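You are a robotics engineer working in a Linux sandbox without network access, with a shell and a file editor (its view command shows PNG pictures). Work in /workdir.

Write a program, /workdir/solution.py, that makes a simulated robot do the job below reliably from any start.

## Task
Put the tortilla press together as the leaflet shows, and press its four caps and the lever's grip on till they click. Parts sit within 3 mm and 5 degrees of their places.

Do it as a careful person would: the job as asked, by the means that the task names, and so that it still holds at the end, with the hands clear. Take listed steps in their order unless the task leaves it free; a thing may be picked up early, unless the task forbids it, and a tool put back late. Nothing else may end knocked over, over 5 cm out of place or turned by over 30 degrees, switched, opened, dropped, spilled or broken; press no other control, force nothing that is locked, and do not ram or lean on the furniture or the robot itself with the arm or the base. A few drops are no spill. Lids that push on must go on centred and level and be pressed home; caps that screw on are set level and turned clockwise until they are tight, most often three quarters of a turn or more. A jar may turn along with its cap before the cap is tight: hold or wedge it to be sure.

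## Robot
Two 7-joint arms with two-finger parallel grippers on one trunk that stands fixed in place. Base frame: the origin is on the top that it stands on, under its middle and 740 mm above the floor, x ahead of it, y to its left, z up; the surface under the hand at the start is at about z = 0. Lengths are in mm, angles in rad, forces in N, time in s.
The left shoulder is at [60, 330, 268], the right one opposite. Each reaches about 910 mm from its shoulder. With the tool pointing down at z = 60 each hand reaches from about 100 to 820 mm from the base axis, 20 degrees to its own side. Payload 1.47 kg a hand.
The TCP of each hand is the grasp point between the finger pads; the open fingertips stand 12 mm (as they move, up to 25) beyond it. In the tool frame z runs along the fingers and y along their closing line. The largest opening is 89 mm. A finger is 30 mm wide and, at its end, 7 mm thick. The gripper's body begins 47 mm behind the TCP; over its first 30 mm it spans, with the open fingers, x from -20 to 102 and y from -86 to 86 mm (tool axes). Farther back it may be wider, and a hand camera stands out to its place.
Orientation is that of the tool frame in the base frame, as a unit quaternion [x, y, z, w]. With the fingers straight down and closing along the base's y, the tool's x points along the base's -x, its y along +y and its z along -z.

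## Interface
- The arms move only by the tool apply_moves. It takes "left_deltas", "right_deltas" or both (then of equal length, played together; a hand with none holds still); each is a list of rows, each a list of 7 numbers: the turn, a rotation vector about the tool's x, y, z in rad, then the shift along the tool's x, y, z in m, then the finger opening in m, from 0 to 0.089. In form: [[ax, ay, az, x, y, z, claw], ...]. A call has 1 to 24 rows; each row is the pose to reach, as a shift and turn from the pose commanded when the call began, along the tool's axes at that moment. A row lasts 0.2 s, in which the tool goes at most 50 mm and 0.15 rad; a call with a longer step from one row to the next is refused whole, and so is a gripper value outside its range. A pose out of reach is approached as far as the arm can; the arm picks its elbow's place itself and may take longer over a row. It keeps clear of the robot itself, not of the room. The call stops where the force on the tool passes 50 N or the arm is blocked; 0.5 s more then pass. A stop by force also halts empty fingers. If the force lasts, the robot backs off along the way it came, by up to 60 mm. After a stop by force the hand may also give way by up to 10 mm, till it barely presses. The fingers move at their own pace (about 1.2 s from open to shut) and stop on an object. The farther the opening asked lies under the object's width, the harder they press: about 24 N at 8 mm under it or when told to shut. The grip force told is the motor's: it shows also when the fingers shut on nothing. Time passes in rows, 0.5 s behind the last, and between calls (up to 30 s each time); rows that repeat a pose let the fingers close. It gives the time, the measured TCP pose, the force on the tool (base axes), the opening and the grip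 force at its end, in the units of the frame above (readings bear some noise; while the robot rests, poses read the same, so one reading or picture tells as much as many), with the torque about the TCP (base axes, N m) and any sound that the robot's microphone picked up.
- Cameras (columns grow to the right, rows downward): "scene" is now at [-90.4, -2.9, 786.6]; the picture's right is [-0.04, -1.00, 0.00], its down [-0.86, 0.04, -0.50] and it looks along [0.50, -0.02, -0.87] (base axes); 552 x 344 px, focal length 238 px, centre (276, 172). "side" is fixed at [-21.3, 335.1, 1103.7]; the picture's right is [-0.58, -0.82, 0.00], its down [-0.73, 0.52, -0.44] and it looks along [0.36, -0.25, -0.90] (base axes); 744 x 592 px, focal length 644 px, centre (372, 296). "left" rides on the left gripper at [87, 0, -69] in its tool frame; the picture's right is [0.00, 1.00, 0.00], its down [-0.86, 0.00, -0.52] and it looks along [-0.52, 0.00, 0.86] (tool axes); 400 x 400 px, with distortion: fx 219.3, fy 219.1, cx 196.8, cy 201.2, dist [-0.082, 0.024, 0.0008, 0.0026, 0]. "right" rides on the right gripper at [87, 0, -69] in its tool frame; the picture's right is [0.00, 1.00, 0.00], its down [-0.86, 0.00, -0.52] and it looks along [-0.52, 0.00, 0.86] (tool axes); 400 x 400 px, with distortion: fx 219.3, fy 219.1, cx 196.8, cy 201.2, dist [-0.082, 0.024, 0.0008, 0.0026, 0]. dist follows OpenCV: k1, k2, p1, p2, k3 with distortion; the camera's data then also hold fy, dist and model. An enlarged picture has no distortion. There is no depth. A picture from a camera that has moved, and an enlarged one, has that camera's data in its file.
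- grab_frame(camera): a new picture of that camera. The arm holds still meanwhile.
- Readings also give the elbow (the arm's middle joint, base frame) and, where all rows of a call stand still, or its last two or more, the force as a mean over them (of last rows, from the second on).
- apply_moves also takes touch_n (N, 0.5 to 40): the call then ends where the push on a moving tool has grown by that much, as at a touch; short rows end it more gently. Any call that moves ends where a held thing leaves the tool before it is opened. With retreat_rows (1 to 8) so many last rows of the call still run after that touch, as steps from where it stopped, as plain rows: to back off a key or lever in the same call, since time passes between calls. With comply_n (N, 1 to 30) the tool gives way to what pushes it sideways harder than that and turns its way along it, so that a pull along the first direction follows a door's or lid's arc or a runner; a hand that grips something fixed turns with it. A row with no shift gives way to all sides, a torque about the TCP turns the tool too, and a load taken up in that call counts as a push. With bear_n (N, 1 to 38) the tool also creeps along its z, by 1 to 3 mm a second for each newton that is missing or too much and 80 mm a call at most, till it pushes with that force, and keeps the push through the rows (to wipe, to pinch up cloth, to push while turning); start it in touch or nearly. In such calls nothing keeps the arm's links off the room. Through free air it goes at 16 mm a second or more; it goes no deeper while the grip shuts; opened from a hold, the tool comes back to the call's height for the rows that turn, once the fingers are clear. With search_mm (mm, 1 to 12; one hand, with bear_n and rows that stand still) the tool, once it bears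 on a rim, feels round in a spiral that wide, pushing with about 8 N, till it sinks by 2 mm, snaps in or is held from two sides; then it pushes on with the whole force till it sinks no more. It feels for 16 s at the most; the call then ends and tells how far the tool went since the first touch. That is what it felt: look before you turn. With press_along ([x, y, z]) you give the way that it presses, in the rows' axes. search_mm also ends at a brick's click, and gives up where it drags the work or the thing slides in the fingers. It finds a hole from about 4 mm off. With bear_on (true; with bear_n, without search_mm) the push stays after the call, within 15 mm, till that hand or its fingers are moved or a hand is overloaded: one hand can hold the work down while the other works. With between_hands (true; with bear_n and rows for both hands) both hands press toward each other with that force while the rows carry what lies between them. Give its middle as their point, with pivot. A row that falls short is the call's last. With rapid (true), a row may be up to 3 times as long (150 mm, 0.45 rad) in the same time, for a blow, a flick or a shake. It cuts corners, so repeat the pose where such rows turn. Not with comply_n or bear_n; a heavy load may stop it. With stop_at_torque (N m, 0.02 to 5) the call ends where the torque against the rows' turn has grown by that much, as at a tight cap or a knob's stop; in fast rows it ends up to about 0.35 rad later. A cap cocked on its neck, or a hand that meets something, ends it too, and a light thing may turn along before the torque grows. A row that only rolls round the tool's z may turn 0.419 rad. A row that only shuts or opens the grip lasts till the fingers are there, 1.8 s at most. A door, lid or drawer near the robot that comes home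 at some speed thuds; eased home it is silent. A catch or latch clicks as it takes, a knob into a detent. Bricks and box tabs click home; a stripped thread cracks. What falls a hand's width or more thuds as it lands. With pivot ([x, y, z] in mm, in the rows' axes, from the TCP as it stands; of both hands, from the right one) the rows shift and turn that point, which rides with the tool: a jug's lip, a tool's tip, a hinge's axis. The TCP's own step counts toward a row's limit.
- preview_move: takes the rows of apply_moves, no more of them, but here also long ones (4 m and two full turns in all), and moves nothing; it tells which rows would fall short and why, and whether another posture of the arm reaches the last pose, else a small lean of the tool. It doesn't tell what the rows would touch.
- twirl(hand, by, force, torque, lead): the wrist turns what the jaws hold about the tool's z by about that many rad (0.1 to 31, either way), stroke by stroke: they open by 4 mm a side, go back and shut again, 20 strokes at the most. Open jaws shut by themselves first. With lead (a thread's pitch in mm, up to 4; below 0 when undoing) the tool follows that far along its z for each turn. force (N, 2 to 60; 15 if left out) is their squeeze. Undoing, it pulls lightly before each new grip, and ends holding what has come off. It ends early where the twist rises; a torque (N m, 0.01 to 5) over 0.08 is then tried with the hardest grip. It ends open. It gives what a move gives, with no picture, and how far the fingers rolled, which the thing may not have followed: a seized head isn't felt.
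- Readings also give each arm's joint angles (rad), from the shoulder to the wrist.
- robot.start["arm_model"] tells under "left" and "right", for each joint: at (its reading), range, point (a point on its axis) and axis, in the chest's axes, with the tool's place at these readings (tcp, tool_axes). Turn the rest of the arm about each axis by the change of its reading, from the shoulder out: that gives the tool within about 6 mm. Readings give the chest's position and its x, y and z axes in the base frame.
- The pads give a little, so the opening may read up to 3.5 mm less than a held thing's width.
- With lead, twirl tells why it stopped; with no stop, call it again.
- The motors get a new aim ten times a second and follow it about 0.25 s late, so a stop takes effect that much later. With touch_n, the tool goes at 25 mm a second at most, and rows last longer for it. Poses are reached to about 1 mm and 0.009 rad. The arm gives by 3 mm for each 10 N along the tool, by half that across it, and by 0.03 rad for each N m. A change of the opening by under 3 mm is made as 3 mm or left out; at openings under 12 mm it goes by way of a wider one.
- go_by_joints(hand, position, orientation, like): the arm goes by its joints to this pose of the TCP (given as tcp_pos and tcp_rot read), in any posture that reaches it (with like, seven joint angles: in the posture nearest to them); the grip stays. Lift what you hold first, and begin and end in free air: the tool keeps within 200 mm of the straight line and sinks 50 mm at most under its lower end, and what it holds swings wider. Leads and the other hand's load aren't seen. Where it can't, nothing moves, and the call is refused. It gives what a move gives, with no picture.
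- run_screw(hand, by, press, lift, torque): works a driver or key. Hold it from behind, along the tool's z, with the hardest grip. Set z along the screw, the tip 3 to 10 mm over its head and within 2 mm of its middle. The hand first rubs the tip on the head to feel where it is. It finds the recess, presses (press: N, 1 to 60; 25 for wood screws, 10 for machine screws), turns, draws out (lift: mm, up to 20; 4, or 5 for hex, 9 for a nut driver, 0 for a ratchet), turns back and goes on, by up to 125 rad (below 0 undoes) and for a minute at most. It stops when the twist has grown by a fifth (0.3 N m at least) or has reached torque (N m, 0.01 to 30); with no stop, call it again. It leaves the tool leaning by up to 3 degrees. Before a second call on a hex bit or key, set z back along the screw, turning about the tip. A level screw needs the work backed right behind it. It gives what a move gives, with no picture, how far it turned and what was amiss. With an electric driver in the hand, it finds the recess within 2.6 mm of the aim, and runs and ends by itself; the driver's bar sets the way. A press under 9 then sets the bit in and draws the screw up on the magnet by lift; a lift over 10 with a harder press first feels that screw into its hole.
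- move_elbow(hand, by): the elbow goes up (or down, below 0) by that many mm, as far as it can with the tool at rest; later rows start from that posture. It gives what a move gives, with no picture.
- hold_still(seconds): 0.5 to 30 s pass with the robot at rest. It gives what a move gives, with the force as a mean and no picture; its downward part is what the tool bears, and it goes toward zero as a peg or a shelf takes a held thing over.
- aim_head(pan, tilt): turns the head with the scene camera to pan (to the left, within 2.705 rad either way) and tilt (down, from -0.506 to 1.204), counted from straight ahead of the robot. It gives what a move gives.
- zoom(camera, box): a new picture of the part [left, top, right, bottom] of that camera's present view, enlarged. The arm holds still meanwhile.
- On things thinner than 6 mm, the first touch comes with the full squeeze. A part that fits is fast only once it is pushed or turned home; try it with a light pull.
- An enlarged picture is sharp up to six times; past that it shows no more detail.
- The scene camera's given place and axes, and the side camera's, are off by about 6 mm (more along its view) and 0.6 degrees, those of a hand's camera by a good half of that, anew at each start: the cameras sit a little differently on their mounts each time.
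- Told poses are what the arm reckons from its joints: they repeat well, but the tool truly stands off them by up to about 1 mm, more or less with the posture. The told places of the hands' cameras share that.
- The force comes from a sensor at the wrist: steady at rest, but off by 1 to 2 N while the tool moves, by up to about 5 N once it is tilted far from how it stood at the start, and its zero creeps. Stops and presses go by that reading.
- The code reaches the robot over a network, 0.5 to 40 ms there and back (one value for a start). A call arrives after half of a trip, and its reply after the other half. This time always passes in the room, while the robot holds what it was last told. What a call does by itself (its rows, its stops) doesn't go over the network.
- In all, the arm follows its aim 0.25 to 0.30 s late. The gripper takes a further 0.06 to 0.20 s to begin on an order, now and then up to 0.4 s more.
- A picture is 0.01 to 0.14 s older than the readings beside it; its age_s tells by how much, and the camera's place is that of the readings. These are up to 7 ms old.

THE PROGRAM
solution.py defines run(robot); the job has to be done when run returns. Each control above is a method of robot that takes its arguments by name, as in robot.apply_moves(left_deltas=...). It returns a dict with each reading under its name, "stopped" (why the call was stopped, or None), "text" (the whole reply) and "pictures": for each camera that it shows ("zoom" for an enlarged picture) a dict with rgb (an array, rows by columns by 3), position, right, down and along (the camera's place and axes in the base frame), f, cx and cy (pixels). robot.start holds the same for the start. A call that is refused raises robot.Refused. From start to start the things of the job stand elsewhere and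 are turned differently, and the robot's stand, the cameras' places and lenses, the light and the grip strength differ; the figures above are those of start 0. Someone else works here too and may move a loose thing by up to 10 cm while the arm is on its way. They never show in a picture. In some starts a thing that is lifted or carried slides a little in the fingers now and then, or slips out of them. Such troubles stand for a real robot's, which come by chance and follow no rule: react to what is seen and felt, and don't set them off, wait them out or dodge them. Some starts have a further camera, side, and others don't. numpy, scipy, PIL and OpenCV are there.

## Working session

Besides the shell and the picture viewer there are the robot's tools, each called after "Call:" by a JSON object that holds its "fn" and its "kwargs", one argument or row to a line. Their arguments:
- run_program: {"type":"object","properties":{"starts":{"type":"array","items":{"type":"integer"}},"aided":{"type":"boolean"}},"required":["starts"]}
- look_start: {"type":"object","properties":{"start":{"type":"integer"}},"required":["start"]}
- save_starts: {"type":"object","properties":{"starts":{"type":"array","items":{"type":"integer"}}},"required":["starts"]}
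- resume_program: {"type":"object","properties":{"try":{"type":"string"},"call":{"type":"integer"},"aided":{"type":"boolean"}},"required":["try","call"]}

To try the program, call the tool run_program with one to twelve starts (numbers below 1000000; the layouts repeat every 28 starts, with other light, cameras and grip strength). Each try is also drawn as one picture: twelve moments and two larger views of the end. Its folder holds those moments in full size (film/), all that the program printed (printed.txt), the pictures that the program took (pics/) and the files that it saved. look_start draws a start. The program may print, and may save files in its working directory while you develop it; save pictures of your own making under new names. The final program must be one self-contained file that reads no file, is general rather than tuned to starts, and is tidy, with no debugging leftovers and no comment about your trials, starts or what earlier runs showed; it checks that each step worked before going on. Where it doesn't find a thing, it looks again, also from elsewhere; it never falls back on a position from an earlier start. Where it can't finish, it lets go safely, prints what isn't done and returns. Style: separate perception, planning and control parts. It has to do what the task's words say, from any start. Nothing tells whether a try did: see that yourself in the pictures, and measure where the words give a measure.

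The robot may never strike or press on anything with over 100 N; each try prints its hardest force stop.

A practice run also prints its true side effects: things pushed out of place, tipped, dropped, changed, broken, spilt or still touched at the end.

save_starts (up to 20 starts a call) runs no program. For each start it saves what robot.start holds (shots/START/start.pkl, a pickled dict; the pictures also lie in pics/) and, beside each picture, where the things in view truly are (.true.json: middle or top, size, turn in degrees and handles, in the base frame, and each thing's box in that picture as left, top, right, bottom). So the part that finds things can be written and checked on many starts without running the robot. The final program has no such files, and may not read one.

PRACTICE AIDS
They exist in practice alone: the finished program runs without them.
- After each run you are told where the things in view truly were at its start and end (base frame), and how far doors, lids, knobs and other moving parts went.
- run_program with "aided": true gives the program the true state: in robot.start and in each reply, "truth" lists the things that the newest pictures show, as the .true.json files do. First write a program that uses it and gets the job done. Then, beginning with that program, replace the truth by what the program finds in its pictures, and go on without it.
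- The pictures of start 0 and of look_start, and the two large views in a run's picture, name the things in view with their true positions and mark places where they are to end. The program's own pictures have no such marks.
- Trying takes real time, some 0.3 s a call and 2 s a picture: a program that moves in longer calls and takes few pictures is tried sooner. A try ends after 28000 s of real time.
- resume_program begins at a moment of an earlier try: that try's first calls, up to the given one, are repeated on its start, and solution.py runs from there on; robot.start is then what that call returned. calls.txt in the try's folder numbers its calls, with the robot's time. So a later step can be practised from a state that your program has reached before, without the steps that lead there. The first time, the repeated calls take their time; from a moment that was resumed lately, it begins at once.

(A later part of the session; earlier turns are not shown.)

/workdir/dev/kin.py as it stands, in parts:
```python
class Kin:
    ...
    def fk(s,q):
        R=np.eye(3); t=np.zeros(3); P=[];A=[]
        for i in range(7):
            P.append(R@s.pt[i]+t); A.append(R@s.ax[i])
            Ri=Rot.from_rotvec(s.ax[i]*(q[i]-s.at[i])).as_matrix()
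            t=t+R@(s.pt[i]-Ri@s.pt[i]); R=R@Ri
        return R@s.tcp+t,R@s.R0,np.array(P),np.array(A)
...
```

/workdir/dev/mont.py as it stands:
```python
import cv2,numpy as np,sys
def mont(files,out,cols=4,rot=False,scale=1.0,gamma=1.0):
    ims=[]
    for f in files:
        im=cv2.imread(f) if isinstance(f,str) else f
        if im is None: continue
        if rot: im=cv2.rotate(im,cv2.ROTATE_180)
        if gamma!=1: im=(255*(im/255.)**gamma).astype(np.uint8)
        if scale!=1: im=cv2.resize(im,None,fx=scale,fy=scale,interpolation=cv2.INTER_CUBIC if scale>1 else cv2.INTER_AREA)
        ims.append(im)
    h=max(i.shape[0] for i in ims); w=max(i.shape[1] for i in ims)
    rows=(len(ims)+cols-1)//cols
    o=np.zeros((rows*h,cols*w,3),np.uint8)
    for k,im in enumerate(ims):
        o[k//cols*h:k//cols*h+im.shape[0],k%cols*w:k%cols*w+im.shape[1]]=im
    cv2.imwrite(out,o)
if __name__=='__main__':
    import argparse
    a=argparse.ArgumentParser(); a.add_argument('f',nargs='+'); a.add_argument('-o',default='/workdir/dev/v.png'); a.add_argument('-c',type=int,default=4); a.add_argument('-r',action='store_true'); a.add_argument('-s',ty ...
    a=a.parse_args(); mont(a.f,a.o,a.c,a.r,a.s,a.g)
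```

```bash
cd /workdir; grep -v -E "^(left|right|chest|head)_?[a-z _,]*:" runs/006_start1/printed.txt | cut -c1-330 | head -90; cd runs/006_start1; python3 ../../dev/mont.py h{0..3}.png -c 2
```

```text
zero [array([ -41.  , -330.07, 1150.57]), array([[-1.,  0.,  0.],
       [-0., -1.,  0.],
       [ 0.,  0.,  1.]]), array([[  60.  , -330.1 ,  268.1 ],
       [  60.  , -330.1 ,  268.1 ],
       [  59.99, -330.13,  561.16],
       [ 112.5 , -330.11,  561.19],
       [  35.03, -330.04,  903.69],
       [  35.03, -330.04,  903.69],
       [ -41.03, -330.1 , 1000.77]]), array([[ 0.,  0.,  1.],
       [-0.,  1.,  0.],
       [ 0.,  0.,  1.],
       [-0.,  1., -0.],
       [ 0.,  0.,  1.],
       [-0.,  1., -0.],
       [ 0.,  0.,  1.]])]
zeroL [array([ -40.89,  329.85, 1150.45]), array([[-1., -0.,  0.],
       [ 0., -1.,  0.],
       [ 0.,  0.,  1.]]), array([[  60.  ,  329.9 ,  268.1 ],
       [  60.  ,  329.9 ,  268.1 ],
       [  59.98,  329.89,  561.11],
       [ 112.51,  329.83,  561.12],
       [  35.08,  329.85,  903.66],
       [  35.08,  329.85,  903.66],
       [ -40.92,  329.87, 1000.65]]), array([[ 0.,  0., -1.],
       [-0.,  1.,  0.],
       [-0.,  0., -1.],
       [-0.,  1., -0.],
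       [-0., -0., -1.],
       [ 0.,  1.,  0.],
       [-0., -0., -1.]])]
go [ 330. -330.  300.] [ 1.000e-03 -7.300e-01 -0.000e+00  2.451e+00 -0.000e+00  1.421e+00
 -3.054e+00] 0.5867451521031326
    8.3 [350.7, -281.4, 336.2] [0.883, -0.764, -0.44, 2.304, -0.367, 1.534, -2.908] [-30.2, -474.2, 512.1] 88.9 [-0.1, 0.0, -0.1] stopped (right hand): the arm was blocked (forearm on something outside); the commanded pose is now the measured one
t: 8.3
the right forearm leant on something, up to 149 N
hardest press of base, trunk or arm so far: 103 N
stops so far: 1
stopped (right hand): the arm was blocked (forearm on something outside); the commanded pose is now the measured one
right -> [ 330. -330.  250.] [350.5, -281.1, 335.9] stopped in row 1 (right hand): the arm was blocked (forearm on something outside); the commanded pose is now the measured one []
    9.0 [350.5, -281.1, 335.9] [0.883, -0.763, -0.438, 2.304, -0.367, 1.534, -2.908] [-28.9, -474.1, 513.1] 88.9 [0.1, -0.2, 0.2] stopped in row 1 (right hand): the arm was blocked (forearm on something outside); the commanded pose is now the measured one
right -> [ 330. -330.  200.] [351.2, -279.2, 313.8] stopped in row 2 (right hand): the arm was blocked (forearm on something outside); the commanded pose is now the measured one []
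    10.0 [351.2, -279.2, 313.8] [0.883, -0.761, -0.449, 2.363, -0.382, 1.484, -2.902] [-28.9, -474.1, 513.1] 88.9 [0.0, -0.2, -0.2] stopped in row 2 (right hand): the arm was blocked (forearm on something outside); the commanded pose is now the measured one
right -> [ 330. -330.  150.] [353.3, -278.5, 280.0] stopped in row 2 (right hand): the arm was blocked (forearm on something outside); the commanded pose is now the measured one []
    11.1 [353.3, -278.5, 280.0] [0.878, -0.754, -0.475, 2.452, -0.412, 1.396, -2.899] [-28.0, -473.0, 514.0] 88.9 [0.1, -0.1, 0.2] stopped in row 2 (right hand): the arm was blocked (forearm on something outside); the commanded pose is now the measured one
['stopped', 'text', 'right hand would fall short', 'truth', 'pictures']
every row is in reach
right -> [ 430. -330.   45.] [456.6, -300.9, 181.2] None []
    15.5 [458.4, -303.4, 141.6] [1.189, -0.278, -1.072, 2.452, -0.438, 0.836, -3.065] [82.1, -398.9, 556.9] 88.9 [0.1, -0.2, 0.3] None
    16.5 [458.4, -303.4, 141.7] [1.187, -0.279, -1.072, 2.452, -0.44, 0.836, -3.065] [82.1, -399.9, 557.0] 88.9 [0.1, -0.1, 0.2] None
right -> [ 430. -330.   45.] [430.7, -332.6, 44.6] None []
    20.4 [432.4, -334.3, 22.2] [1.878, -0.36, -1.965, 2.583, -0.869, 0.525, -2.826] [143.1, -432.0, 534.9] 70.0 [0.9, -0.5, 1.5] stopped in row 7 (right hand): the force on the tool changed by as much as was asked; the commanded pose now lies on the row's line, as far along as the tool got
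    21.4 [432.0, -334.1, 22.2] [1.878, -0.358, -1.963, 2.583, -0.869, 0.527, -2.826] [143.0, -431.2, 534.9] 70.0 [-0.1, -0.1, 0.3] None
right -> [ 430. -330.   45.] [429.6, -328.4, 43.8] None []
    25.2 [432.6, -331.4, 26.2] [1.813, -0.408, -1.883, 2.576, -0.953, 0.586, -2.756] [140.3, -444.9, 531.0] 49.9 [0.0, -0.1, 0.1] stopped in row 6 (right hand): the arm was blocked (forearm on something outside); the commanded pose is now the measured one
    26.2 [432.8, -331.3, 26.3] [1.813, -0.408, -1.881, 2.574, -0.953, 0.586, -2.756] [140.3, -444.9, 531.0] 49.9 [0.1, 0.2, 0.1] None
right -> [ 430. -330.   45.] [428.6, -328.1, 43.9] None []
    29.9 [429.6, -329.6, 26.7] [1.805, -0.389, -1.871, 2.587, -0.932, 0.574, -2.765] [138.2, -440.9, 533.0] 34.8 [0.2, -0.6, 1.3] stopped in row 5 (right hand): the force on the tool changed by as much as was asked; the commanded pose now lies on the row's line, as far along as the tool got
    31.0 [429.4, -329.4, 26.8] [1.803, -0.387, -1.871, 2.588, -0.932, 0.572, -2.765] [138.0, -440.1, 533.2] 34.8 [0.8, -0.2, 1.1] None
right -> [ 430. -330.   45.] [429.2, -329.2, 44.7] None []
    34.8 [430.5, -330.5, 26.8] [1.808, -0.393, -1.876, 2.583, -0.934, 0.576, -2.765] [137.8, -441.0, 533.0] 20.0 [0.4, -0.2, 0.6] stopped in row 6 (right hand): the force on the tool changed by as much as was asked; the commanded pose now lies on the row's line, as far along as the tool got
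    35.8 [430.2, -330.4, 26.8] [1.806, -0.391, -1.874, 2.585, -0.935, 0.574, -2.765] [137.8, -441.0, 533.0] 20.0 [0.5, -0.2, 0.4] None
right -> [ 430. -330.   45.] [428.8, -328.6, 44.7] None []
    39.6 [430.3, -330.2, 26.0] [1.813, -0.393, -1.881, 2.585, -0.937, 0.574, -2.761] [139.0, -441.0, 533.0] 9.7 [0.1, -0.7, 1.0] stopped in row 6 (right hand): the force on the tool changed by as much as was asked; the commanded pose now lies on the row's line, as far along as the tool got
    40.6 [430.1, -330.1, 26.0] [1.813, -0.391, -1.88, 2.585, -0.939, 0.572, -2.761] [139.0, -441.0, 533.0] 9.7 [0.3, -0.3, 0.8] None
right -> [ 430. -330.   45.] [428.9, -328.1, 44.6] None []
    44.5 [430.3, -329.6, 24.9] [1.824, -0.394, -1.892, 2.583, -0.944, 0.572, -2.756] [140.0, -442.0, 532.1] 0.0 [0.0, -0.5, 1.4] stopped in row 6 (right hand): the force on the tool changed by as much as was asked; the commanded pose now lies on the row's line, as far along as the tool got
    45.5 [430.1, -329.7, 24.9] [1.822, -0.394, -1.89, 2.585, -0.946, 0.571, -2.756] [140.1, -441.0, 532.1] 0.0 [0.4, 0.0, 1.3] None
t: 45.5
hardest press of base, trunk or arm so far: 103 N
stops so far: 5
right -> [ 430. -330.  250.] [423.5, -320.1, 131.3] stopped in row 5 (right hand): the arm was blocked (forearm on something outside); the commanded pose is now the measured one []
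go [ 330. -100.  250.] [ 0.706 -0.404 -0.     2.373 -0.     1.173  1.347] 6.388199060755182e-09
    53.2 [330.0, -99.7, 250.2] [0.651, -0.401, 0.047, 2.368, 0.021, 1.178, 1.326] [5.9, -368.0, 558.2] 88.9 [-0.4, -0.3, 0.1] None
right -> [330.   0. 250.] [330.3, -0.8, 249.6] None []
    55.2 [330.3, -0.8, 249.6] [0.696, -0.159, 0.175, 2.147, 0.031, 1.155, 1.494] [58.0, -320.1, 566.0] 88.9 [-0.3, 0.0, 0.3] None
right -> [200.   0. 250.] [200.9, 0.1, 249.9] None []
    57.2 [200.9, 0.1, 249.9] [0.843, -0.408, 0.286, 2.36, 0.119, 1.178, 1.703] [2.0, -372.1, 557.1] 88.9 [-0.3, -0.5, 0.1] None
right -> [ 330. -200.  250.] [330.0, -199.3, 249.8] None []
    59.8 [330.0, -199.3, 249.8] [0.62, -0.618, -0.138, 2.522, -0.087, 1.232, 1.178] [-38.9, -410.0, 536.9] 88.9 [-0.1, -0.1, -0.2] None
```

View /workdir/dev/v.png

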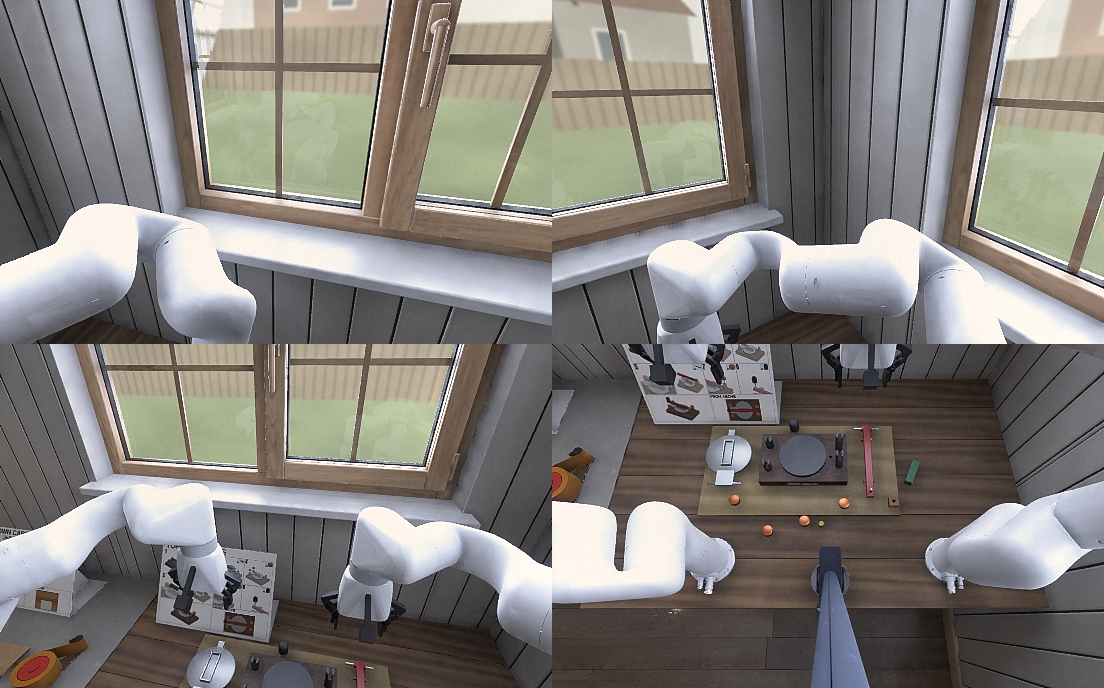

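```bash
cd /workdir; cat > dev/armfit.py <<'E'
import pickle,numpy as np,cv2,sys
from scipy.spatial.transform import Rotation as Rot
exec(open('dev/kin.py').read())
# link index (frame after joint i), a, b, radius ; zero config relative to shoulder
CAPS=[(-1,(0,0,-268),(0,0,-110),55),
(0,(0,0,-110),(0,0,0),50),(0,(0,0,0),(0,30,0),52),
(1,(0,30,0),(0,85,0),50),(1,(0,85,0),(0,70,110),42),(1,(0,60,115),(0,0,135),46),(1,(0,0,135),(0,0,200),46),
(2,(0,0,200),(52,0,293),46),(2,(52,10,293),(52,-30,293),46),
(3,(52,-30,293),(52,-85,293),46),(3,(52,-85,293),(-10,-60,390),40),(3,(-10,-60,390),(-25,0,420),42),(3,(-25,0,420),(-25,0,480),42),
(4,(-25,0,480),(-25,60,560),38),(4,(-25,60,560),(-25,65,635),36),
(5,(-25,40,635),(-25,-10,635),42),(5,(-25,0,635),(-101,0,635),44),(5,(-101,0,625),(-101,0,720),44),
]
def frames(K,q):
    R=np.eye(3);t=np.zeros(3);out=[]
    _,_,P0,A0=K.fk(np.zeros(7))
    for i in range(7):
        Ri=Rot.from_rotvec(A0[i]*q[i]).as_matrix(); t=t+R@(P0[i]-Ri@P0[i]); R=R@Ri; out.append((R,t))
    out.append((np.eye(3),np.zeros(3)))
    return out,P0[0]
def spheres(K,q):
    F,S=frames(K,q);o=[]
    for l,a,b,r in CAPS:
        for s in np.linspace(0,1,6):
            o.append((F[l][0]@(S+np.array(a)*(1-s)+np.array(b)*s)+F[l][1],r,l))
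    return o
def overlay(d,p,qs,sc=1):
    im=cv2.resize(p['rgb'][:,:,::-1],None,fx=sc,fy=sc); 
    for h,q in qs.items():
        K=Kin(d,h); m=np.zeros(im.shape[:2],'u1')
        for c,r,l in spheres(K,q):
            u=np.random.RandomState(0).randn(200,3); u/=np.linalg.norm(u,axis=1)[:,None]
            X=c+r*u-p['position']; z=X@p['along']
            if z.min()<20: continue
            uv=np.c_[p['cx']+p['f']*(X@p['right'])/z,p['cy']+p['f']*(X@p['down'])/z]*sc
            cv2.fillConvexPoly(m,cv2.convexHull(uv.astype('i4')),255)
        cs,_=cv2.findContours(m,cv2.RETR_LIST,cv2.CHAIN_APPROX_NONE); cv2.drawContours(im,cs,-1,(0,0,255),1)
    return im
if __name__=='__main__':
    from mont import mont
    ims=[]
    for s,c in ((0,'side'),(1,'side'),(18,'scene'),(17,'scene')):
        d=pickle.load(open(f'shots/{s}/start.pkl','rb'))
        ims.append(overlay(d,d['pictures'][c],{h:d[h+'_joint angles'] for h in('left','right')},1 if c=='side' else 1.35))
    mont(ims,'dev/v.png',2)
    d=pickle.load(open(f'shots/1/start.pkl','rb')); K=Kin(d,'right')
    for q in ([0.532,-0.728,-0.471,2.187,-0.305,1.627,-2.988],[0.883,-0.764,-0.44,2.304,-0.367,1.534,-2.908],[0.878,-0.754,-0.475,2.452,-0.412,1.396,-2.899],[1.813,-0.408,-1.883,2.576,-0.953,0.586,-2.756]):
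        c,r,l=min(spheres(K,q),key=lambda s:s[0][1]-s[1]); print(c,r,l,c[1]-r)
E
PYTHONPATH=dev python3 dev/armfit.py
```

```text
Traceback (most recent call last):
  File "/workdir/dev/armfit.py", line 1, in <module>
    import pickle,numpy as np,cv2,sys
ModuleNotFoundError: No module named 'cv2'
```

View /workdir/dev/v.png

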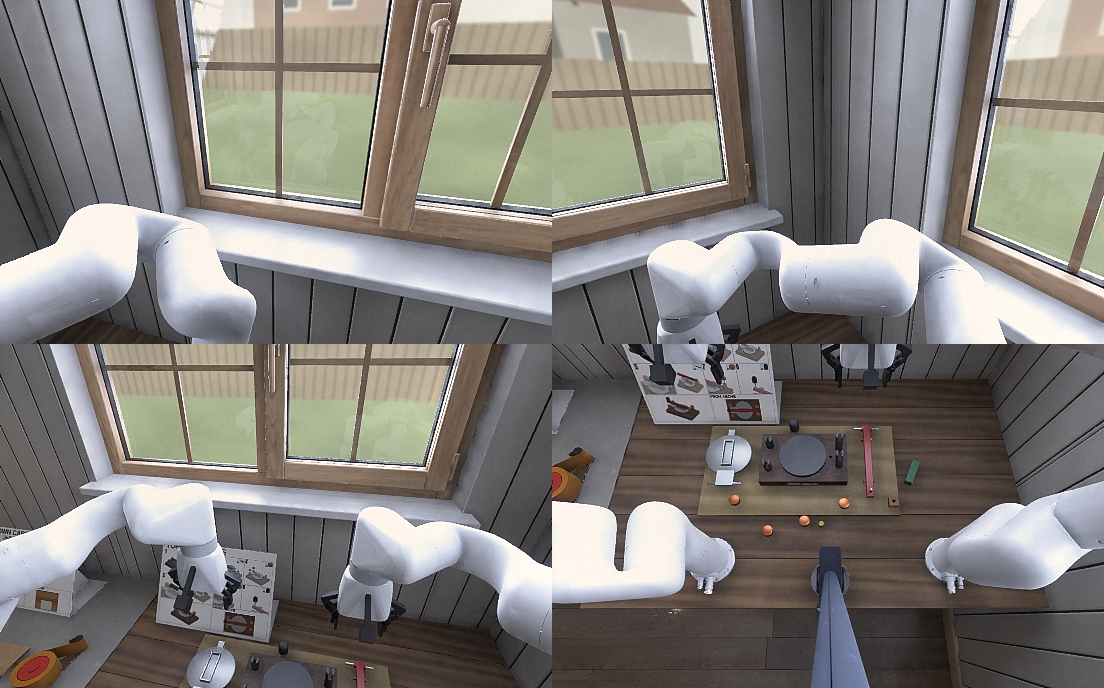

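```bash
cd /workdir; python3 dev/armfit.py
```

```text
[ -52.33853953 -511.90224051  492.8463323 ] 46 3 -557.9022405077891
[  13.19105151 -543.65429869  488.04301231] 46 3 -589.6542986914848
[  12.24412878 -543.85514289  487.59880195] 46 3 -589.8551428862118
[ 132.87639002 -523.85383071  498.91512061] 46 3 -569.8538307117765
```

View /workdir/dev/v.png

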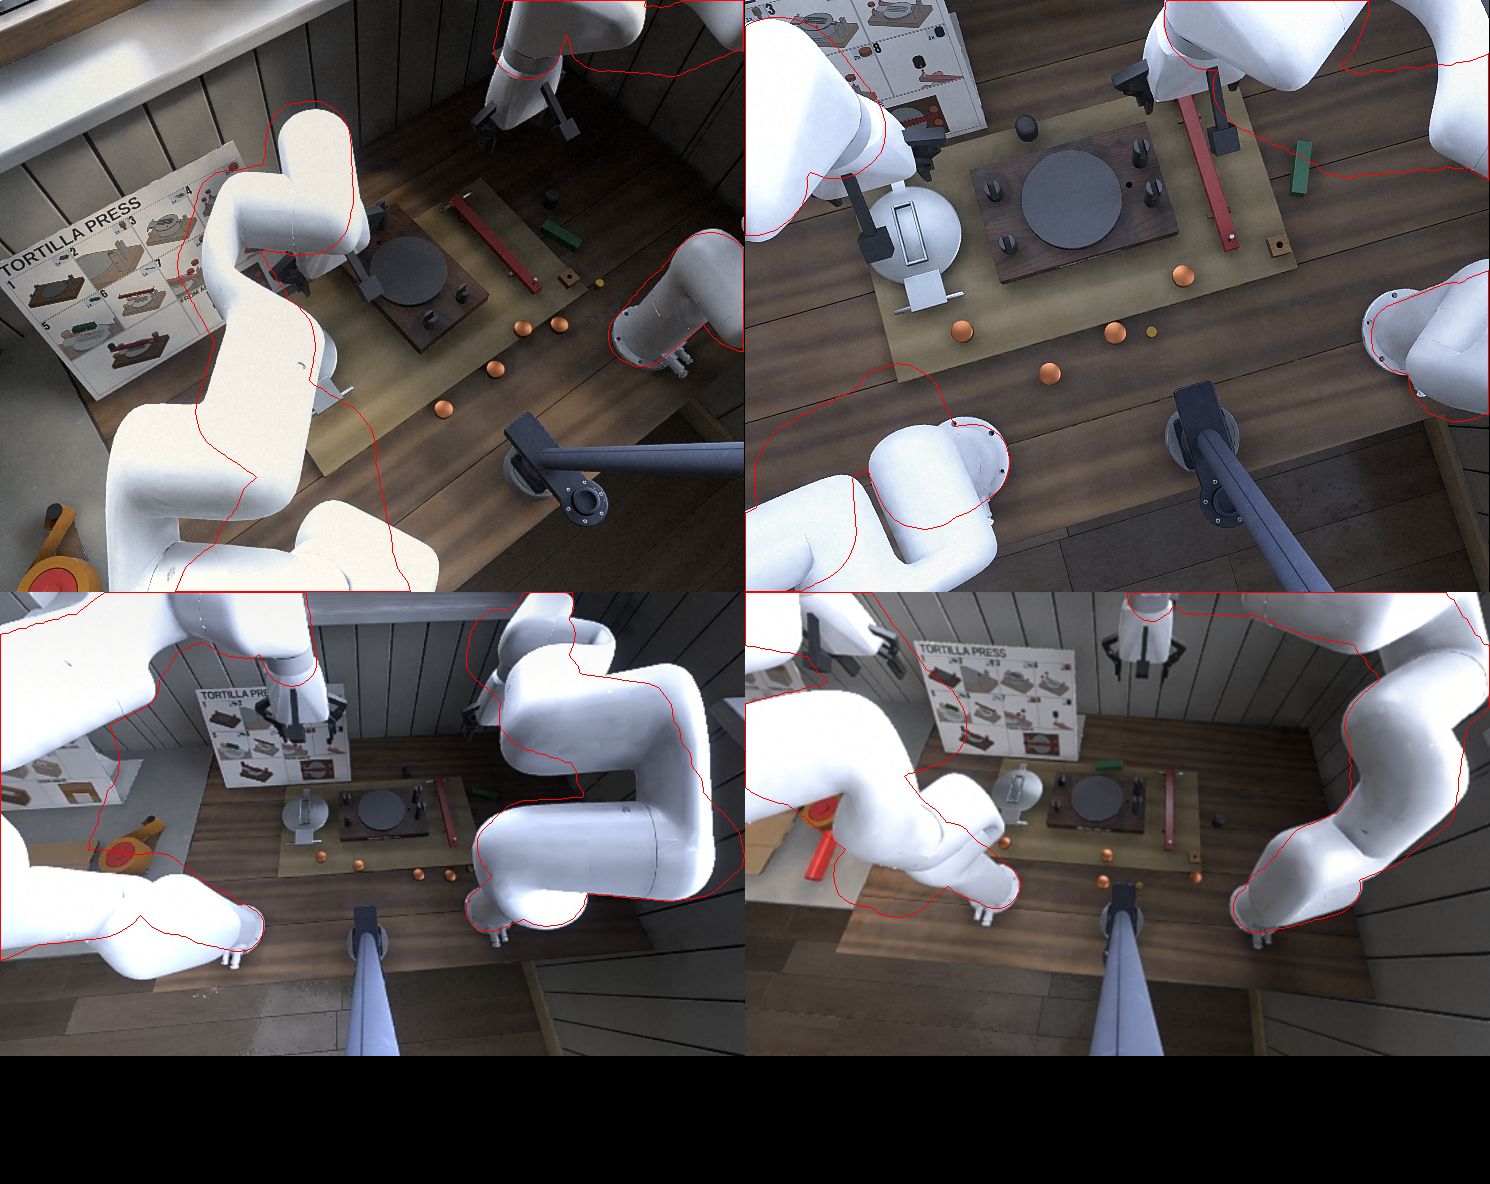

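```bash
cd /workdir
cat > dev/base0.py <<'E'
import numpy as np, cv2, pickle
from scipy.spatial.transform import Rotation
def rot(v):
    return cv2.Rodrigues(np.asarray(v,float))[0]
def rotvec(R):
    return Rotation.from_matrix(R).as_rotvec()
def pose(p=(0,0,0),R=None):
    T=np.eye(4); T[:3,3]=p
    if R is not None: T[:3,:3]=R
    return T
def down(yaw=0.,tilt=0.):
    return rot([0,0,yaw])@rot([0,tilt,0])@np.diag([-1.,1,-1])
class Kin:
    def __init__(s,start,h):
        m=start['arm_model'][h]; c=np.array(start['chest position']); A=np.array(start['chest axes']).T
        s.rng=np.array(m['range']); s.pt=np.array(m['point'])@A.T+c; s.ax=np.array(m['axis'])@A.T
        s.ax/=np.linalg.norm(s.ax,axis=1)[:,None]
        s.T0=pose(A@np.array(m['tcp'])+c,Rotation.from_matrix(A@np.array(m['tool_axes']).T).as_matrix())
        s.T0,s.pt,s.ax=s.fk(-np.array(m['at'])); s.sg=np.sign(s.ax[0,2])
    def fk(s,q):
        R=np.eye(3); t=np.zeros(3); P=[];A=[]
        for i in range(7):
            P.append(R@s.pt[i]+t); A.append(R@s.ax[i])
            Ri=rot(s.ax[i]*q[i]); t=t+R@(s.pt[i]-Ri@s.pt[i]); R=R@Ri
        return pose(t,R)@s.T0,np.array(P),np.array(A)
    def ik(s,T,q0=None):
        if q0 is None:
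            d=T[:3,3]-250*T[:3,2]-s.pt[0]; q0=[s.sg*np.arctan2(d[1],d[0]),0,0,2.1,0,1.0,0]
        q=np.array(q0,float); w=np.array([1,1,0,1,1,1,1.])
        q[6]+=s.sg*rotvec(s.fk(q)[0][:3,:3].T@T[:3,:3])[2]
        for it in range(100):
            F,P,A=s.fk(q); t=F[:3,3]
            e=np.r_[(T[:3,3]-t)/300,rotvec(T[:3,:3]@F[:3,:3].T)]
            if np.linalg.norm(e)<1e-4: break
            J=np.r_[np.cross(A,t-P).T/300,A.T]*w
            d=w*(J.T@np.linalg.solve(J@J.T+1e-3*np.eye(6),e)); q=q+d*min(1,0.3/np.abs(d).max())
        else: return None
        q[6]=(q[6]+np.pi)%(2*np.pi)-np.pi
        if (q<s.rng[:,0]+0.05).any() or (q>s.rng[:,1]-0.05).any() or abs(q[6])>2.75: return None
        return q
def look_pose(target,dist,az,el,roll=0):
    "tool pose whose camera sits at dist from target, looking along azimuth az, el below the horizon; target 12deg above axis"
    v=np.array([np.cos(az)*np.cos(el),np.sin(az)*np.cos(el),-np.sin(el)])
    R=down(az,el-np.radians(59+10)); R=rot(v*roll)@R
    return pose(np.array(target)-v*dist-R@np.array([87,0,-69.]),R)
class Arm:
    def __init__(s,robot,h): s.r=robot; s.h=h; s.K=Kin(robot.start,h); s.last=robot.start; s.g=89
    @property
    def T(s): return pose(s.last[s.h+'_tcp_pos'],Rotation.from_quat(s.last[s.h+'_tcp_rot']).as_matrix())
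    def show(s,tag=''):
        r=s.last;h=s.h; print(tag,h,r['t'],r[h+'_tcp_pos'],r[h+'_joint angles'],r[h+'_grip_width'],r[h+'_force'],r['stopped'])
    def go(s,T):
        q=s.K.ik(T)
        if q is None: print('no ik',T[:3,3].round()); return False
        try: s.last=s.r.go_by_joints(hand=s.h,position=list(T[:3,3]),orientation=list(Rotation.from_matrix(T[:3,:3]).as_quat()),like=list(q))
        except s.r.Refused as e: print('refused',e); return False
        print('   like',q.round(2)); s.show('go'); return True
    def move(s,T,g=None,step=45,hold=0,**kw):
        g=s.g=s.g if g is None else g
        D=np.linalg.inv(s.T)@T; d=D[:3,3]; rv=rotvec(D[:3,:3])
        n=max(1,int(np.ceil(max(np.linalg.norm(d)/step,np.linalg.norm(rv)/0.14))))
        rows=[list(rv*min(i+1,n)/n)+list(d*min(i+1,n)/n/1000)+[g/1000] for i in range(n+hold)]
        s.last=s.r.apply_moves(**{s.h+'_deltas':rows},**kw); s.show('mv'); return s.last
    def grip(s,g):
        s.g=g; s.last=s.r.apply_moves(**{s.h+'_deltas':[[0,0,0,0,0,0,g/1000]]}); s.show('grip'); return s.last
def save(name,pic,**kw):
    pickle.dump(dict(pic,**kw),open(name+'.pkl','wb'))
def proj(p,X):
    c=np.array(X,float)-p['position']; z=c@p['along']; x=c@p['right']/z; y=c@p['down']/z
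    k=p.get('dist',np.zeros(5)); r2=x*x+y*y; d=1+k[0]*r2+k[1]*r2*r2
    return p['cx']+p['f']*x*d, p['cy']+p['f']*y*d
def handcam(a):
    T=a.T; return dict(position=T[:3,3]+T[:3,:3]@[87,0,-69.],right=T[:3,1],down=T[:3,:3]@[-.856,0,-.517],along=T[:3,:3]@[-.517,0,.856],f=219.3,cx=197,cy=201,dist=[-.082,.024])
def shot(a,X,rad,name):
    p=handcam(a); u,v=proj(p,X); half=int(np.clip(219*rad/np.linalg.norm(X-p['position']),34,199))
    u=int(np.clip(u,half,400-half)); v=int(np.clip(v,half,400-half))
    r=a.r.zoom(camera=a.h,box=[u-half,v-half,u+half,v+half]); a.last=r
    save(name,r['pictures']['zoom'],T=a.T,hand=a.h,truth=r.get('truth'),width=r[a.h+'_grip_width']); return r
E
cat dev/base0.py > solution.py; cat >> solution.py <<'E'
def run(robot):
    L=Arm(robot,'left'); R=Arm(robot,'right')
    R.go(pose([300,-250,520],down(np.pi/2))); L.go(pose([300,330,520],down(-np.pi/2)))
    # gripper profile seen by the head
    cam=robot.grab_frame(camera='scene')['pictures']['scene']; c=cam['position']; save('park',cam)
    robot.aim_head(pan=0,tilt=0.75)
    P=np.array([380,0,380.]); v=(P-c)/np.linalg.norm(P-c); y=np.array([0,1.,0]); z=np.cross(v,y)*-1
    if z[2]>0: z=-z
    def zs(name,a):
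        p=robot.grab_frame(camera='scene')['pictures']['scene']; u,w=proj(p,a.T[:3,3]-a.T[:3,2]*55)
        r=robot.zoom(camera='scene',box=[int(u-70),int(w-44),int(u+70),int(w+44)]); a.last=r
        save(name,r['pictures']['zoom'],T=a.T,width=r[a.h+'_grip_width'])
    x=np.cross(y,z)
    if R.go(pose(P,np.c_[-x,-y,z])):
        for g in (89,60,40,20,0):
            R.grip(g); zs(f'gx{g}',R); save(f'fing{g}',robot.grab_frame(camera='right')['pictures']['right'],T=R.T,width=g)
        R.grip(89)
    for sg in (1,-1):
        if R.go(pose(P,np.c_[sg*y,np.cross(z,sg*y),z])):
            zs('gy89',R); R.grip(0); zs('gy0',R); R.grip(89); break
    R.go(pose([300,-250,520],down(np.pi/2)))
    def views(a,name,X,rad,dist,azs,els):
        X=np.array(X,float)
        for i,(az,el) in enumerate(zip(azs,els)):
            if a.go(look_pose(X,dist,np.radians(az),np.radians(el))): shot(a,X,rad,f'{name}{i}')
    views(L,'base',[372,79,55],150,330,[0,-100,180,90,40],[70,70,80,60,45])
    views(L,'short',[372,180,55],70,250,[20,-100,90],[50,70,50])
    views(L,'leaf',[383,318,35],115,280,[-60,60,170,90],[75,55,80,40])
    L.go(pose([300,330,520],down(-np.pi/2)))
    views(R,'baser',[372,79,55],150,330,[0,100,180,-90],[70,70,80,70])
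    views(R,'tall',[372,-25,75],70,250,[-20,90,180,-70],[50,60,80,60])
    views(R,'lever',[369,-120,35],140,310,[-30,90,180],[70,60,80])
    views(R,'hub',[480,-120,30],55,220,[-20,90],[50,60])
    views(R,'peg',[260,-120,35],40,220,[-40,90,160],[70,60,60])
    views(R,'pin',[161,25,14],22,200,[180,130,-150],[45,70,35])
    views(R,'cap',[226,-42,19],25,200,[150,100,-100],[45,80,60])
    views(R,'grip',[499,116,30],32,230,[10,90,-60],[60,45,80])
    views(R,'block',[333,-257,11],50,220,[-70,130,180],[80,70,60])
E
```

```text
(no output)
```

```bash
cd /workdir; cat > dev/dry.py <<'E'
import sys,pickle,numpy as np
exec(open('solution.py').read())
exec(open('dev/armfit.py').read().split('def overlay')[0].replace("exec(open('dev/kin.py').read())",''))
import types
class Fake:
    class Refused(Exception): pass
    def __init__(s,n): s.start=pickle.load(open(f'shots/{n}/start.pkl','rb')); s.r=dict(s.start); s.r['pictures']=dict(s.start['pictures'],zoom=s.start['pictures']['left'])
    def go_by_joints(s,hand,position,orientation,like):
        K=Kin(s.start,hand); q0=np.array(s.r[hand+'_joint angles']); K2=types.SimpleNamespace(fk=lambda q:(0,0,K.pt,K.ax)); lo=1e9;zt=1e9;xm=0
        for t in np.linspace(0,1,15):
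            q=q0+(np.array(like)-q0)*t; sp=spheres(K2,q); lo=min(lo,min(c[1]-r for c,r,l in sp)); zt=min(zt,K.fk(q)[0][2,3]); xm=max(xm,max(c[0]+r for c,r,l in sp))
        print('   ymin %.0f zmin %.0f xmax %.0f'%(lo,zt,xm),np.round(position))
        s.r=dict(s.r); s.r[hand+'_tcp_pos']=position; s.r[hand+'_tcp_rot']=orientation; s.r[hand+'_joint angles']=like; return s.r
    def __getattr__(s,k): return lambda **kw: s.r
Arm.show=lambda *a:None
save=lambda *a,**k:None
run(Fake(1))
E
python3 dev/dry.py | paste - - | cut -c1-150
```

```text
   ymin -488 zmin 323 xmax 430 [ 300. -250.  520.]	   like [ 0.32 -0.51  0.    1.64 -0.    2.02  1.89]
   ymin 199 zmin 346 xmax 415 [300. 330. 520.]	   like [-0.   -0.55  0.    1.66  0.    2.03  1.57]
   ymin -488 zmin 380 xmax 591 [380.   0. 380.]	   like [0.57 0.48 0.   1.02 0.45 2.21 0.73]
   ymin -385 zmin 380 xmax 591 [380.   0. 380.]	   like [ 0.57  0.48  0.    1.02  0.45  2.21 -0.84]
   ymin -488 zmin 380 xmax 591 [ 300. -250.  520.]	   like [ 0.32 -0.51  0.    1.64 -0.    2.02  1.89]
   ymin 35 zmin 295 xmax 420 [345.  79. 295.]	   like [ 0.72 -0.32  0.    2.18  0.01  1.3  -2.43]
   ymin 35 zmin 295 xmax 420 [377. 106. 295.]	   like [ 0.63 -0.3   0.    2.16 -0.02  1.29  2.03]
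   ymin 35 zmin 295 xmax 420 [357.  79. 296.]	   like [ 0.77 -0.42  0.    2.29 -0.15  1.13  0.83]
   ymin -74 zmin 286 xmax 416 [372.  11. 286.]	   like [ 0.85 -0.01  0.    1.87 -0.1   1.4  -0.7 ]
   ymin -113 zmin 261 xmax 416 [276.  -2. 261.]	   like [ 1.22 -0.18  0.    2.16 -0.41  1.33 -1.09]
   ymin -113 zmin 210 xmax 315 [319. 161. 210.]	   like [ 0.76 -0.68  0.    2.74 -0.36  0.96 -1.84]
   ymin 88 zmin 210 xmax 416 [372. 180. 219.]	   like [ 0.46 -0.41  0.    2.46 -0.02  1.09  1.86]
   ymin -4 zmin 210 xmax 422 [372. 124. 210.]	   like [ 0.73 -0.13  0.    2.22 -0.26  1.28 -0.74]
   ymin -4 zmin 210 xmax 454 [386. 312. 228.]	   like [ 0.11 -0.44  0.    2.45 -0.09  1.19  2.24]
   ymin 169 zmin 218 xmax 444 [353. 266. 218.]	   like [ 0.38 -0.63  0.    2.65 -0.27  1.1  -1.59]
   ymin 169 zmin 218 xmax 380 [360. 322. 226.]	   like [ 0.   -0.77  0.    2.74  0.04  0.99 -0.19]
   ymin 44 zmin 197 xmax 429 [383. 213. 197.]	   like [ 0.61 -0.17  0.    2.33 -0.42  1.31 -0.78]
   ymin 44 zmin 197 xmax 463 [300. 330. 520.]	   like [-0.   -0.55  0.    1.66  0.    2.03  1.57]
   ymin -488 zmin 295 xmax 426 [345.  79. 295.]	   like [ 0.96  0.07  0.    1.76  0.01  1.32 -2.19]
   ymin -385 zmin 295 xmax 420 [377.  52. 295.]	   like [ 0.89  0.07  0.    1.77 -0.01  1.32  2.28]
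   ymin -385 zmin 294 xmax 420 [357.  79. 296.]	   like [ 1.01  0.    0.    1.87 -0.18  1.17  1.07]
   ymin -385 zmin 295 xmax 416 [372. 106. 295.]	   like [ 0.95  0.19  0.    1.63  0.01  1.32 -0.63]
   ymin -430 zmin 230 xmax 416 [319.  -6. 230.]	   like [ 1.05 -0.22  0.    2.31 -0.38  1.03 -1.54]
   ymin -457 zmin 227 xmax 416 [372. -53. 237.]	   like [ 0.67 -0.25  0.    2.31  0.15  0.99  2.16]
   ymin -457 zmin 235 xmax 416 [343. -25. 237.]	   like [ 0.89 -0.27  0.    2.33 -0.18  0.97  0.99]
   ymin -451 zmin 237 xmax 398 [362.   2. 237.]	   like [ 0.9  -0.01  0.    2.02 -0.14  1.22 -0.97]
   ymin -477 zmin 237 xmax 404 [ 351. -110.  256.]	   like [ 0.64 -0.36  0.    2.32  0.02  1.19 -1.99]
   ymin -489 zmin 249 xmax 413 [ 369. -178.  249.]	   like [ 0.37 -0.49  0.    2.46  0.16  1.12  1.87]
   ymin -505 zmin 249 xmax 413 [ 351. -120.  256.]	   like [ 0.69 -0.52  0.    2.49 -0.14  1.03  0.76]
   ymin -505 zmin 162 xmax 440 [ 446. -107.  162.]	   like [ 0.62 -0.1   0.    2.42 -0.44  0.68 -1.85]
   ymin -433 zmin 160 xmax 524 [ 480. -133.  166.]	   like [0.38 0.02 0.   2.23 0.19 0.85 1.83]
   ymin -515 zmin 166 xmax 524 [ 268. -127.  171.]	   like [ 0.76 -0.57  0.    2.72  0.02  0.98 -1.69]
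   ymin -539 zmin 171 xmax 315 [ 260. -133.  171.]	   like [ 0.7  -0.71  0.    2.84  0.15  0.92  2.18]
   ymin -539 zmin 171 xmax 354 [ 272. -125.  171.]	   like [ 0.68 -0.47  0.    2.65  0.15  1.05  0.94]
   ymin -497 zmin 128 xmax 361 [195.  25. 128.]	   like [1.02 0.01 0.   2.34 0.41 1.06 0.77]
   ymin -405 zmin 125 xmax 344 [150.  38. 131.]	   like [ 1.34 -0.15  0.    2.5  -0.02  0.8   2.22]
   ymin -405 zmin 120 xmax 376 [207.  52. 120.]	   like [1.04 0.34 0.   1.93 0.29 1.4  0.39]
   ymin -446 zmin 120 xmax 401 [255. -59. 133.]	   like [ 0.72 -0.21  0.    2.57  0.48  0.98  0.93]
   ymin -446 zmin 127 xmax 390 [219.  -5. 132.]	   like [ 1.17 -0.1   0.    2.42 -0.13  0.98  2.65]
   ymin -424 zmin 132 xmax 278 [227. -39. 138.]	   like [ 1.08 -0.21  0.    2.51 -0.06  0.98 -0.28]
   ymin -424 zmin 138 xmax 500 [481. 113. 175.]	   like [ 0.84  0.43  0.    1.66 -0.12  0.93 -2.41]
   ymin -385 zmin 165 xmax 543 [499.  61. 165.]	   like [0.64 0.3  0.   1.93 0.52 0.72 1.85]
   ymin -385 zmin 165 xmax 584 [515.  88. 172.]	   like [ 0.68  0.52  0.    1.5   0.21  1.09 -1.51]
   ymin -466 zmin 143 xmax 586 [ 345. -289.  143.]	   like [ 0.02 -0.47  0.    2.74  0.22  0.95 -2.04]
   ymin -493 zmin 143 xmax 405 [ 326. -249.  147.]	   like [ 0.31 -0.58  0.    2.81 -0.02  0.91  1.19]
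   ymin -493 zmin 147 xmax 431 [ 346. -257.  147.]	   like [ 0.23 -0.37  0.    2.63  0.04  1.03  0.2 ]
```

```bash
cd /workdir; python3 - <<'E'
s=open('solution.py').read()
s=s.replace("    views(R,'peg',[260,-120,35],40,220,[-40,90,160],[70,60,60])\n","")
s=s.replace("    views(L,'leaf'","    views(L,'peg',[260,-120,35],40,220,[-100,180,0],[60,60,80])\n    views(L,'leaf'")
open('solution.py','w').write(s)
E
python3 dev/dry.py | grep ymin | awk '{print $2}' | sort -n | head -3
```

```text
-505
-505
-493
```

Call:
{"fn": "run_program", "kwargs": {
  "starts": [1],
  "aided": true
}}

```text
start 1: the program crashed; ended at 15 s after 8 calls; force stops 0; side effects: none; picture: runs/007_start1/film.png
truly, at the start (base frame, mm): press base middle [372.0, 79.0, 61.0], turned -90.0 degrees; thickness pin middle [161.0, 25.0, 14.0], turned 64.0 degrees; press leaf middle [383.0, 318.0, 31.0], turned 0.0 degrees; wear block middle [333.0, -257.0, 11.0], turned -24.0 degrees; press lever middle [369.0, -120.0, 36.0], turned 0.0 degrees; post cap middle [226.0, -42.0, 19.0], turned 65.0 degrees; post cap middle [175.0, 75.0, 7.0], turned 120.0 degrees; post cap middle [237.0, 284.0, 19.0], turned -142.0 degrees; post cap middle [145.0, 181.0, 7.0], turned -169.0 degrees; lever grip middle [499.0, 116.0, 30.0], turned -179.0 degrees; press board middle [352.0, 92.0, 14.0], turned -90.0 degrees; leaflet middle [622.0, 382.0, 133.0], turned -90.0 degrees
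truly, at the end (base frame, mm): press base middle [372.0, 79.0, 61.0], turned -90.0 degrees; thickness pin middle [161.0, 25.0, 14.0], turned 64.0 degrees; press leaf middle [383.0, 318.0, 31.0], turned 0.0 degrees; wear block middle [333.0, -257.0, 11.0], turned -24.0 degrees; press lever middle [369.0, -120.0, 36.0], turned 0.0 degrees; post cap middle [226.0, -42.0, 19.0], turned 65.0 degrees; post cap middle [175.0, 75.0, 7.0], turned 120.0 degrees; post cap middle [237.0, 284.0, 19.0], turned -142.0 degrees; post cap middle [145.0, 181.0, 7.0], turned -169.0 degrees; lever grip middle [499.0, 116.0, 30.0], turned -179.0 degrees; press board middle [352.0, 92.0, 14.0], turned -90.0 degrees
   like [ 0.32 -0.51  0.    1.64 -0.    2.02  1.89]
go right 5.7 [299.3, -249.9, 520.3] [0.335, -0.517, -0.007, 1.639, -0.003, 2.018, 1.901] 88.9 [-0.3, -0.8, 0.2] None
   like [-0.   -0.55  0.    1.66  0.    2.03  1.57]
go left 10.8 [300.1, 329.8, 519.9] [0.002, -0.552, -0.002, 1.662, 0.002, 2.03, 1.576] 88.9 [0.0, 0.0, -0.1] None
   like [0.57 0.48 0.   1.02 0.45 2.21 0.73]
go right 14.3 [379.8, 0.6, 380.4] [0.571, 0.483, 0.0, 1.016, 0.45, 2.213, 0.733] 88.9 [-1.3, -0.7, -0.3] None
grip right 15.1 [379.9, 0.2, 380.3] [0.569, 0.482, 0.0, 1.019, 0.45, 2.211, 0.735] 88.9 [-1.5, -0.7, -0.3] None
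Traceback (most recent call last):
  File "solution.py", line 94, in run
    R.grip(g); zs(f'gx{g}',R); save(f'fing{g}',robot.grab_frame(camera='right')['pictures']['right'],T=R.T,width=g)
               ~~^^^^^^^^^^^^
  File "solution.py", line 90, in zs
    save(name,r['pictures']['zoom'],T=a.T,width=r[a.h+'_grip_width'])
                                      ^^^
  File "solution.py", line 49, in T
    def T(s): return pose(s.last[s.h+'_tcp_pos'],Rotation.from_quat(s.last[s.h+'_tcp_rot']).as_matrix())
                          ~~~~~~^^^^^^^^^^^^^^^^
KeyError: 'right_tcp_pos'
```

```bash
cd /workdir; sed -i 's/; a.last=r$//; s/width=r\[a.h/width=a.last[a.h/' solution.py dev/base0.py; python3 dev/dry.py | grep -c ymin
```

```text
46
```

Call:
{"fn": "run_program", "kwargs": {
  "starts": [1],
  "aided": true
}}

```text
start 1: the program ran to its end; ended at 175 s after 115 calls; force stops 0; side effects: none; picture: runs/008_start1/film.png
truly, at the start (base frame, mm): press base middle [372.0, 79.0, 61.0], turned -90.0 degrees; thickness pin middle [161.0, 25.0, 14.0], turned 64.0 degrees; press leaf middle [383.0, 318.0, 31.0], turned 0.0 degrees; wear block middle [333.0, -257.0, 11.0], turned -24.0 degrees; press lever middle [369.0, -120.0, 36.0], turned 0.0 degrees; post cap middle [226.0, -42.0, 19.0], turned 65.0 degrees; post cap middle [175.0, 75.0, 7.0], turned 120.0 degrees; post cap middle [237.0, 284.0, 19.0], turned -142.0 degrees; post cap middle [145.0, 181.0, 7.0], turned -169.0 degrees; lever grip middle [499.0, 116.0, 30.0], turned -179.0 degrees; press board middle [352.0, 92.0, 14.0], turned -90.0 degrees; leaflet middle [622.0, 382.0, 133.0], turned -90.0 degrees
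truly, at the end (base frame, mm): press base middle [372.0, 79.0, 61.0], turned -90.0 degrees; thickness pin middle [161.0, 25.0, 14.0], turned 64.0 degrees; press leaf middle [383.0, 318.0, 31.0], turned 0.0 degrees; wear block middle [333.0, -257.0, 11.0], turned -24.0 degrees; press lever middle [369.0, -120.0, 36.0], turned 0.0 degrees; post cap middle [226.0, -42.0, 19.0], turned 65.0 degrees; post cap middle [175.0, 75.0, 7.0], turned 120.0 degrees; post cap middle [237.0, 284.0, 19.0], turned -142.0 degrees; post cap middle [145.0, 181.0, 7.0], turned -169.0 degrees; lever grip middle [499.0, 116.0, 30.0], turned -179.0 degrees; press board middle [352.0, 92.0, 14.0], turned -90.0 degrees
-0.3, 0.5] None
   like [ 0.69 -0.52  0.    2.49 -0.14  1.03  0.76]
go right 128.8 [350.5, -119.7, 256.0] [0.654, -0.518, 0.035, 2.487, -0.12, 1.026, 0.738] 88.4 [-0.2, -0.3, 0.2] None
   like [ 0.62 -0.1   0.    2.42 -0.44  0.68 -1.85]
go right 132.5 [445.2, -107.5, 161.7] [0.691, -0.103, -0.075, 2.424, -0.459, 0.675, -1.834] 88.4 [0.3, -0.2, -0.2] None
   like [0.38 0.02 0.   2.23 0.19 0.85 1.83]
go right 137.4 [480.1, -132.8, 165.9] [0.452, 0.016, -0.072, 2.229, 0.199, 0.845, 1.826] 88.4 [-0.2, -0.1, 0.2] None
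   like [1.02 0.01 0.   2.34 0.41 1.06 0.77]
go right 139.5 [194.5, 24.6, 127.7] [0.742, 0.01, 0.279, 2.337, 0.405, 1.059, 0.771] 88.4 [-1.0, -0.6, -0.1] None
   like [ 1.34 -0.15  0.    2.5  -0.02  0.8   2.22]
go right 141.9 [150.2, 37.9, 131.8] [1.264, -0.15, 0.073, 2.501, 0.0, 0.803, 2.208] 88.4 [0.1, -0.2, 0.0] None
   like [1.04 0.34 0.   1.93 0.29 1.4  0.39]
go right 144.7 [207.0, 51.5, 120.0] [1.012, 0.34, 0.033, 1.937, 0.278, 1.4, 0.401] 88.4 [-1.0, -0.2, -0.8] None
   like [ 0.72 -0.21  0.    2.57  0.48  0.98  0.93]
go right 146.3 [255.0, -59.0, 132.2] [0.7, -0.211, 0.019, 2.573, 0.487, 0.977, 0.929] 88.4 [-0.7, -0.7, 0.2] None
   like [ 1.17 -0.1   0.    2.42 -0.13  0.98  2.65]
go right 149.0 [219.1, -4.9, 131.7] [1.019, -0.103, 0.152, 2.428, -0.11, 0.976, 2.634] 88.4 [-0.2, 0.1, 0.2] None
   like [ 1.08 -0.21  0.    2.51 -0.06  0.98 -0.28]
go right 153.1 [226.9, -39.0, 137.5] [1.115, -0.206, -0.037, 2.513, -0.065, 0.986, -0.279] 88.4 [-0.2, -0.1, -0.3] None
   like [ 0.84  0.43  0.    1.66 -0.12  0.93 -2.41]
go right 156.3 [481.0, 112.7, 174.7] [0.815, 0.429, 0.031, 1.662, -0.138, 0.932, -2.398] 88.4 [0.0, -0.7, 0.2] None
   like [0.64 0.3  0.   1.93 0.52 0.72 1.85]
go right 161.9 [498.9, 60.4, 165.0] [0.646, 0.304, -0.007, 1.93, 0.522, 0.719, 1.841] 88.4 [0.0, -0.7, 0.4] None
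   like [ 0.68  0.52  0.    1.5   0.21  1.09 -1.51]
go right 166.4 [515.3, 88.3, 172.4] [0.639, 0.529, 0.054, 1.497, 0.18, 1.096, -1.491] 88.4 [-0.3, -0.4, 0.3] None
   like [ 0.02 -0.47  0.    2.74  0.22  0.95 -2.04]
go right 168.6 [343.7, -289.3, 143.0] [0.019, -0.475, 0.002, 2.744, 0.225, 0.948, -2.04] 88.4 [-0.1, -0.4, 0.0] None
   like [ 0.31 -0.58  0.    2.81 -0.02  0.91  1.19]
go right 173.0 [326.4, -249.0, 147.1] [0.283, -0.583, 0.026, 2.812, -0.003, 0.906, 1.178] 88.4 [0.1, -0.1, 0.3] None
   like [ 0.23 -0.37  0.    2.63  0.04  1.03  0.2 ]
go right 174.9 [346.8, -256.7, 147.2] [0.223, -0.363, 0.003, 2.623, 0.04, 1.037, 0.201] 88.4 [-0.4, -0.6, 0.1] None
```

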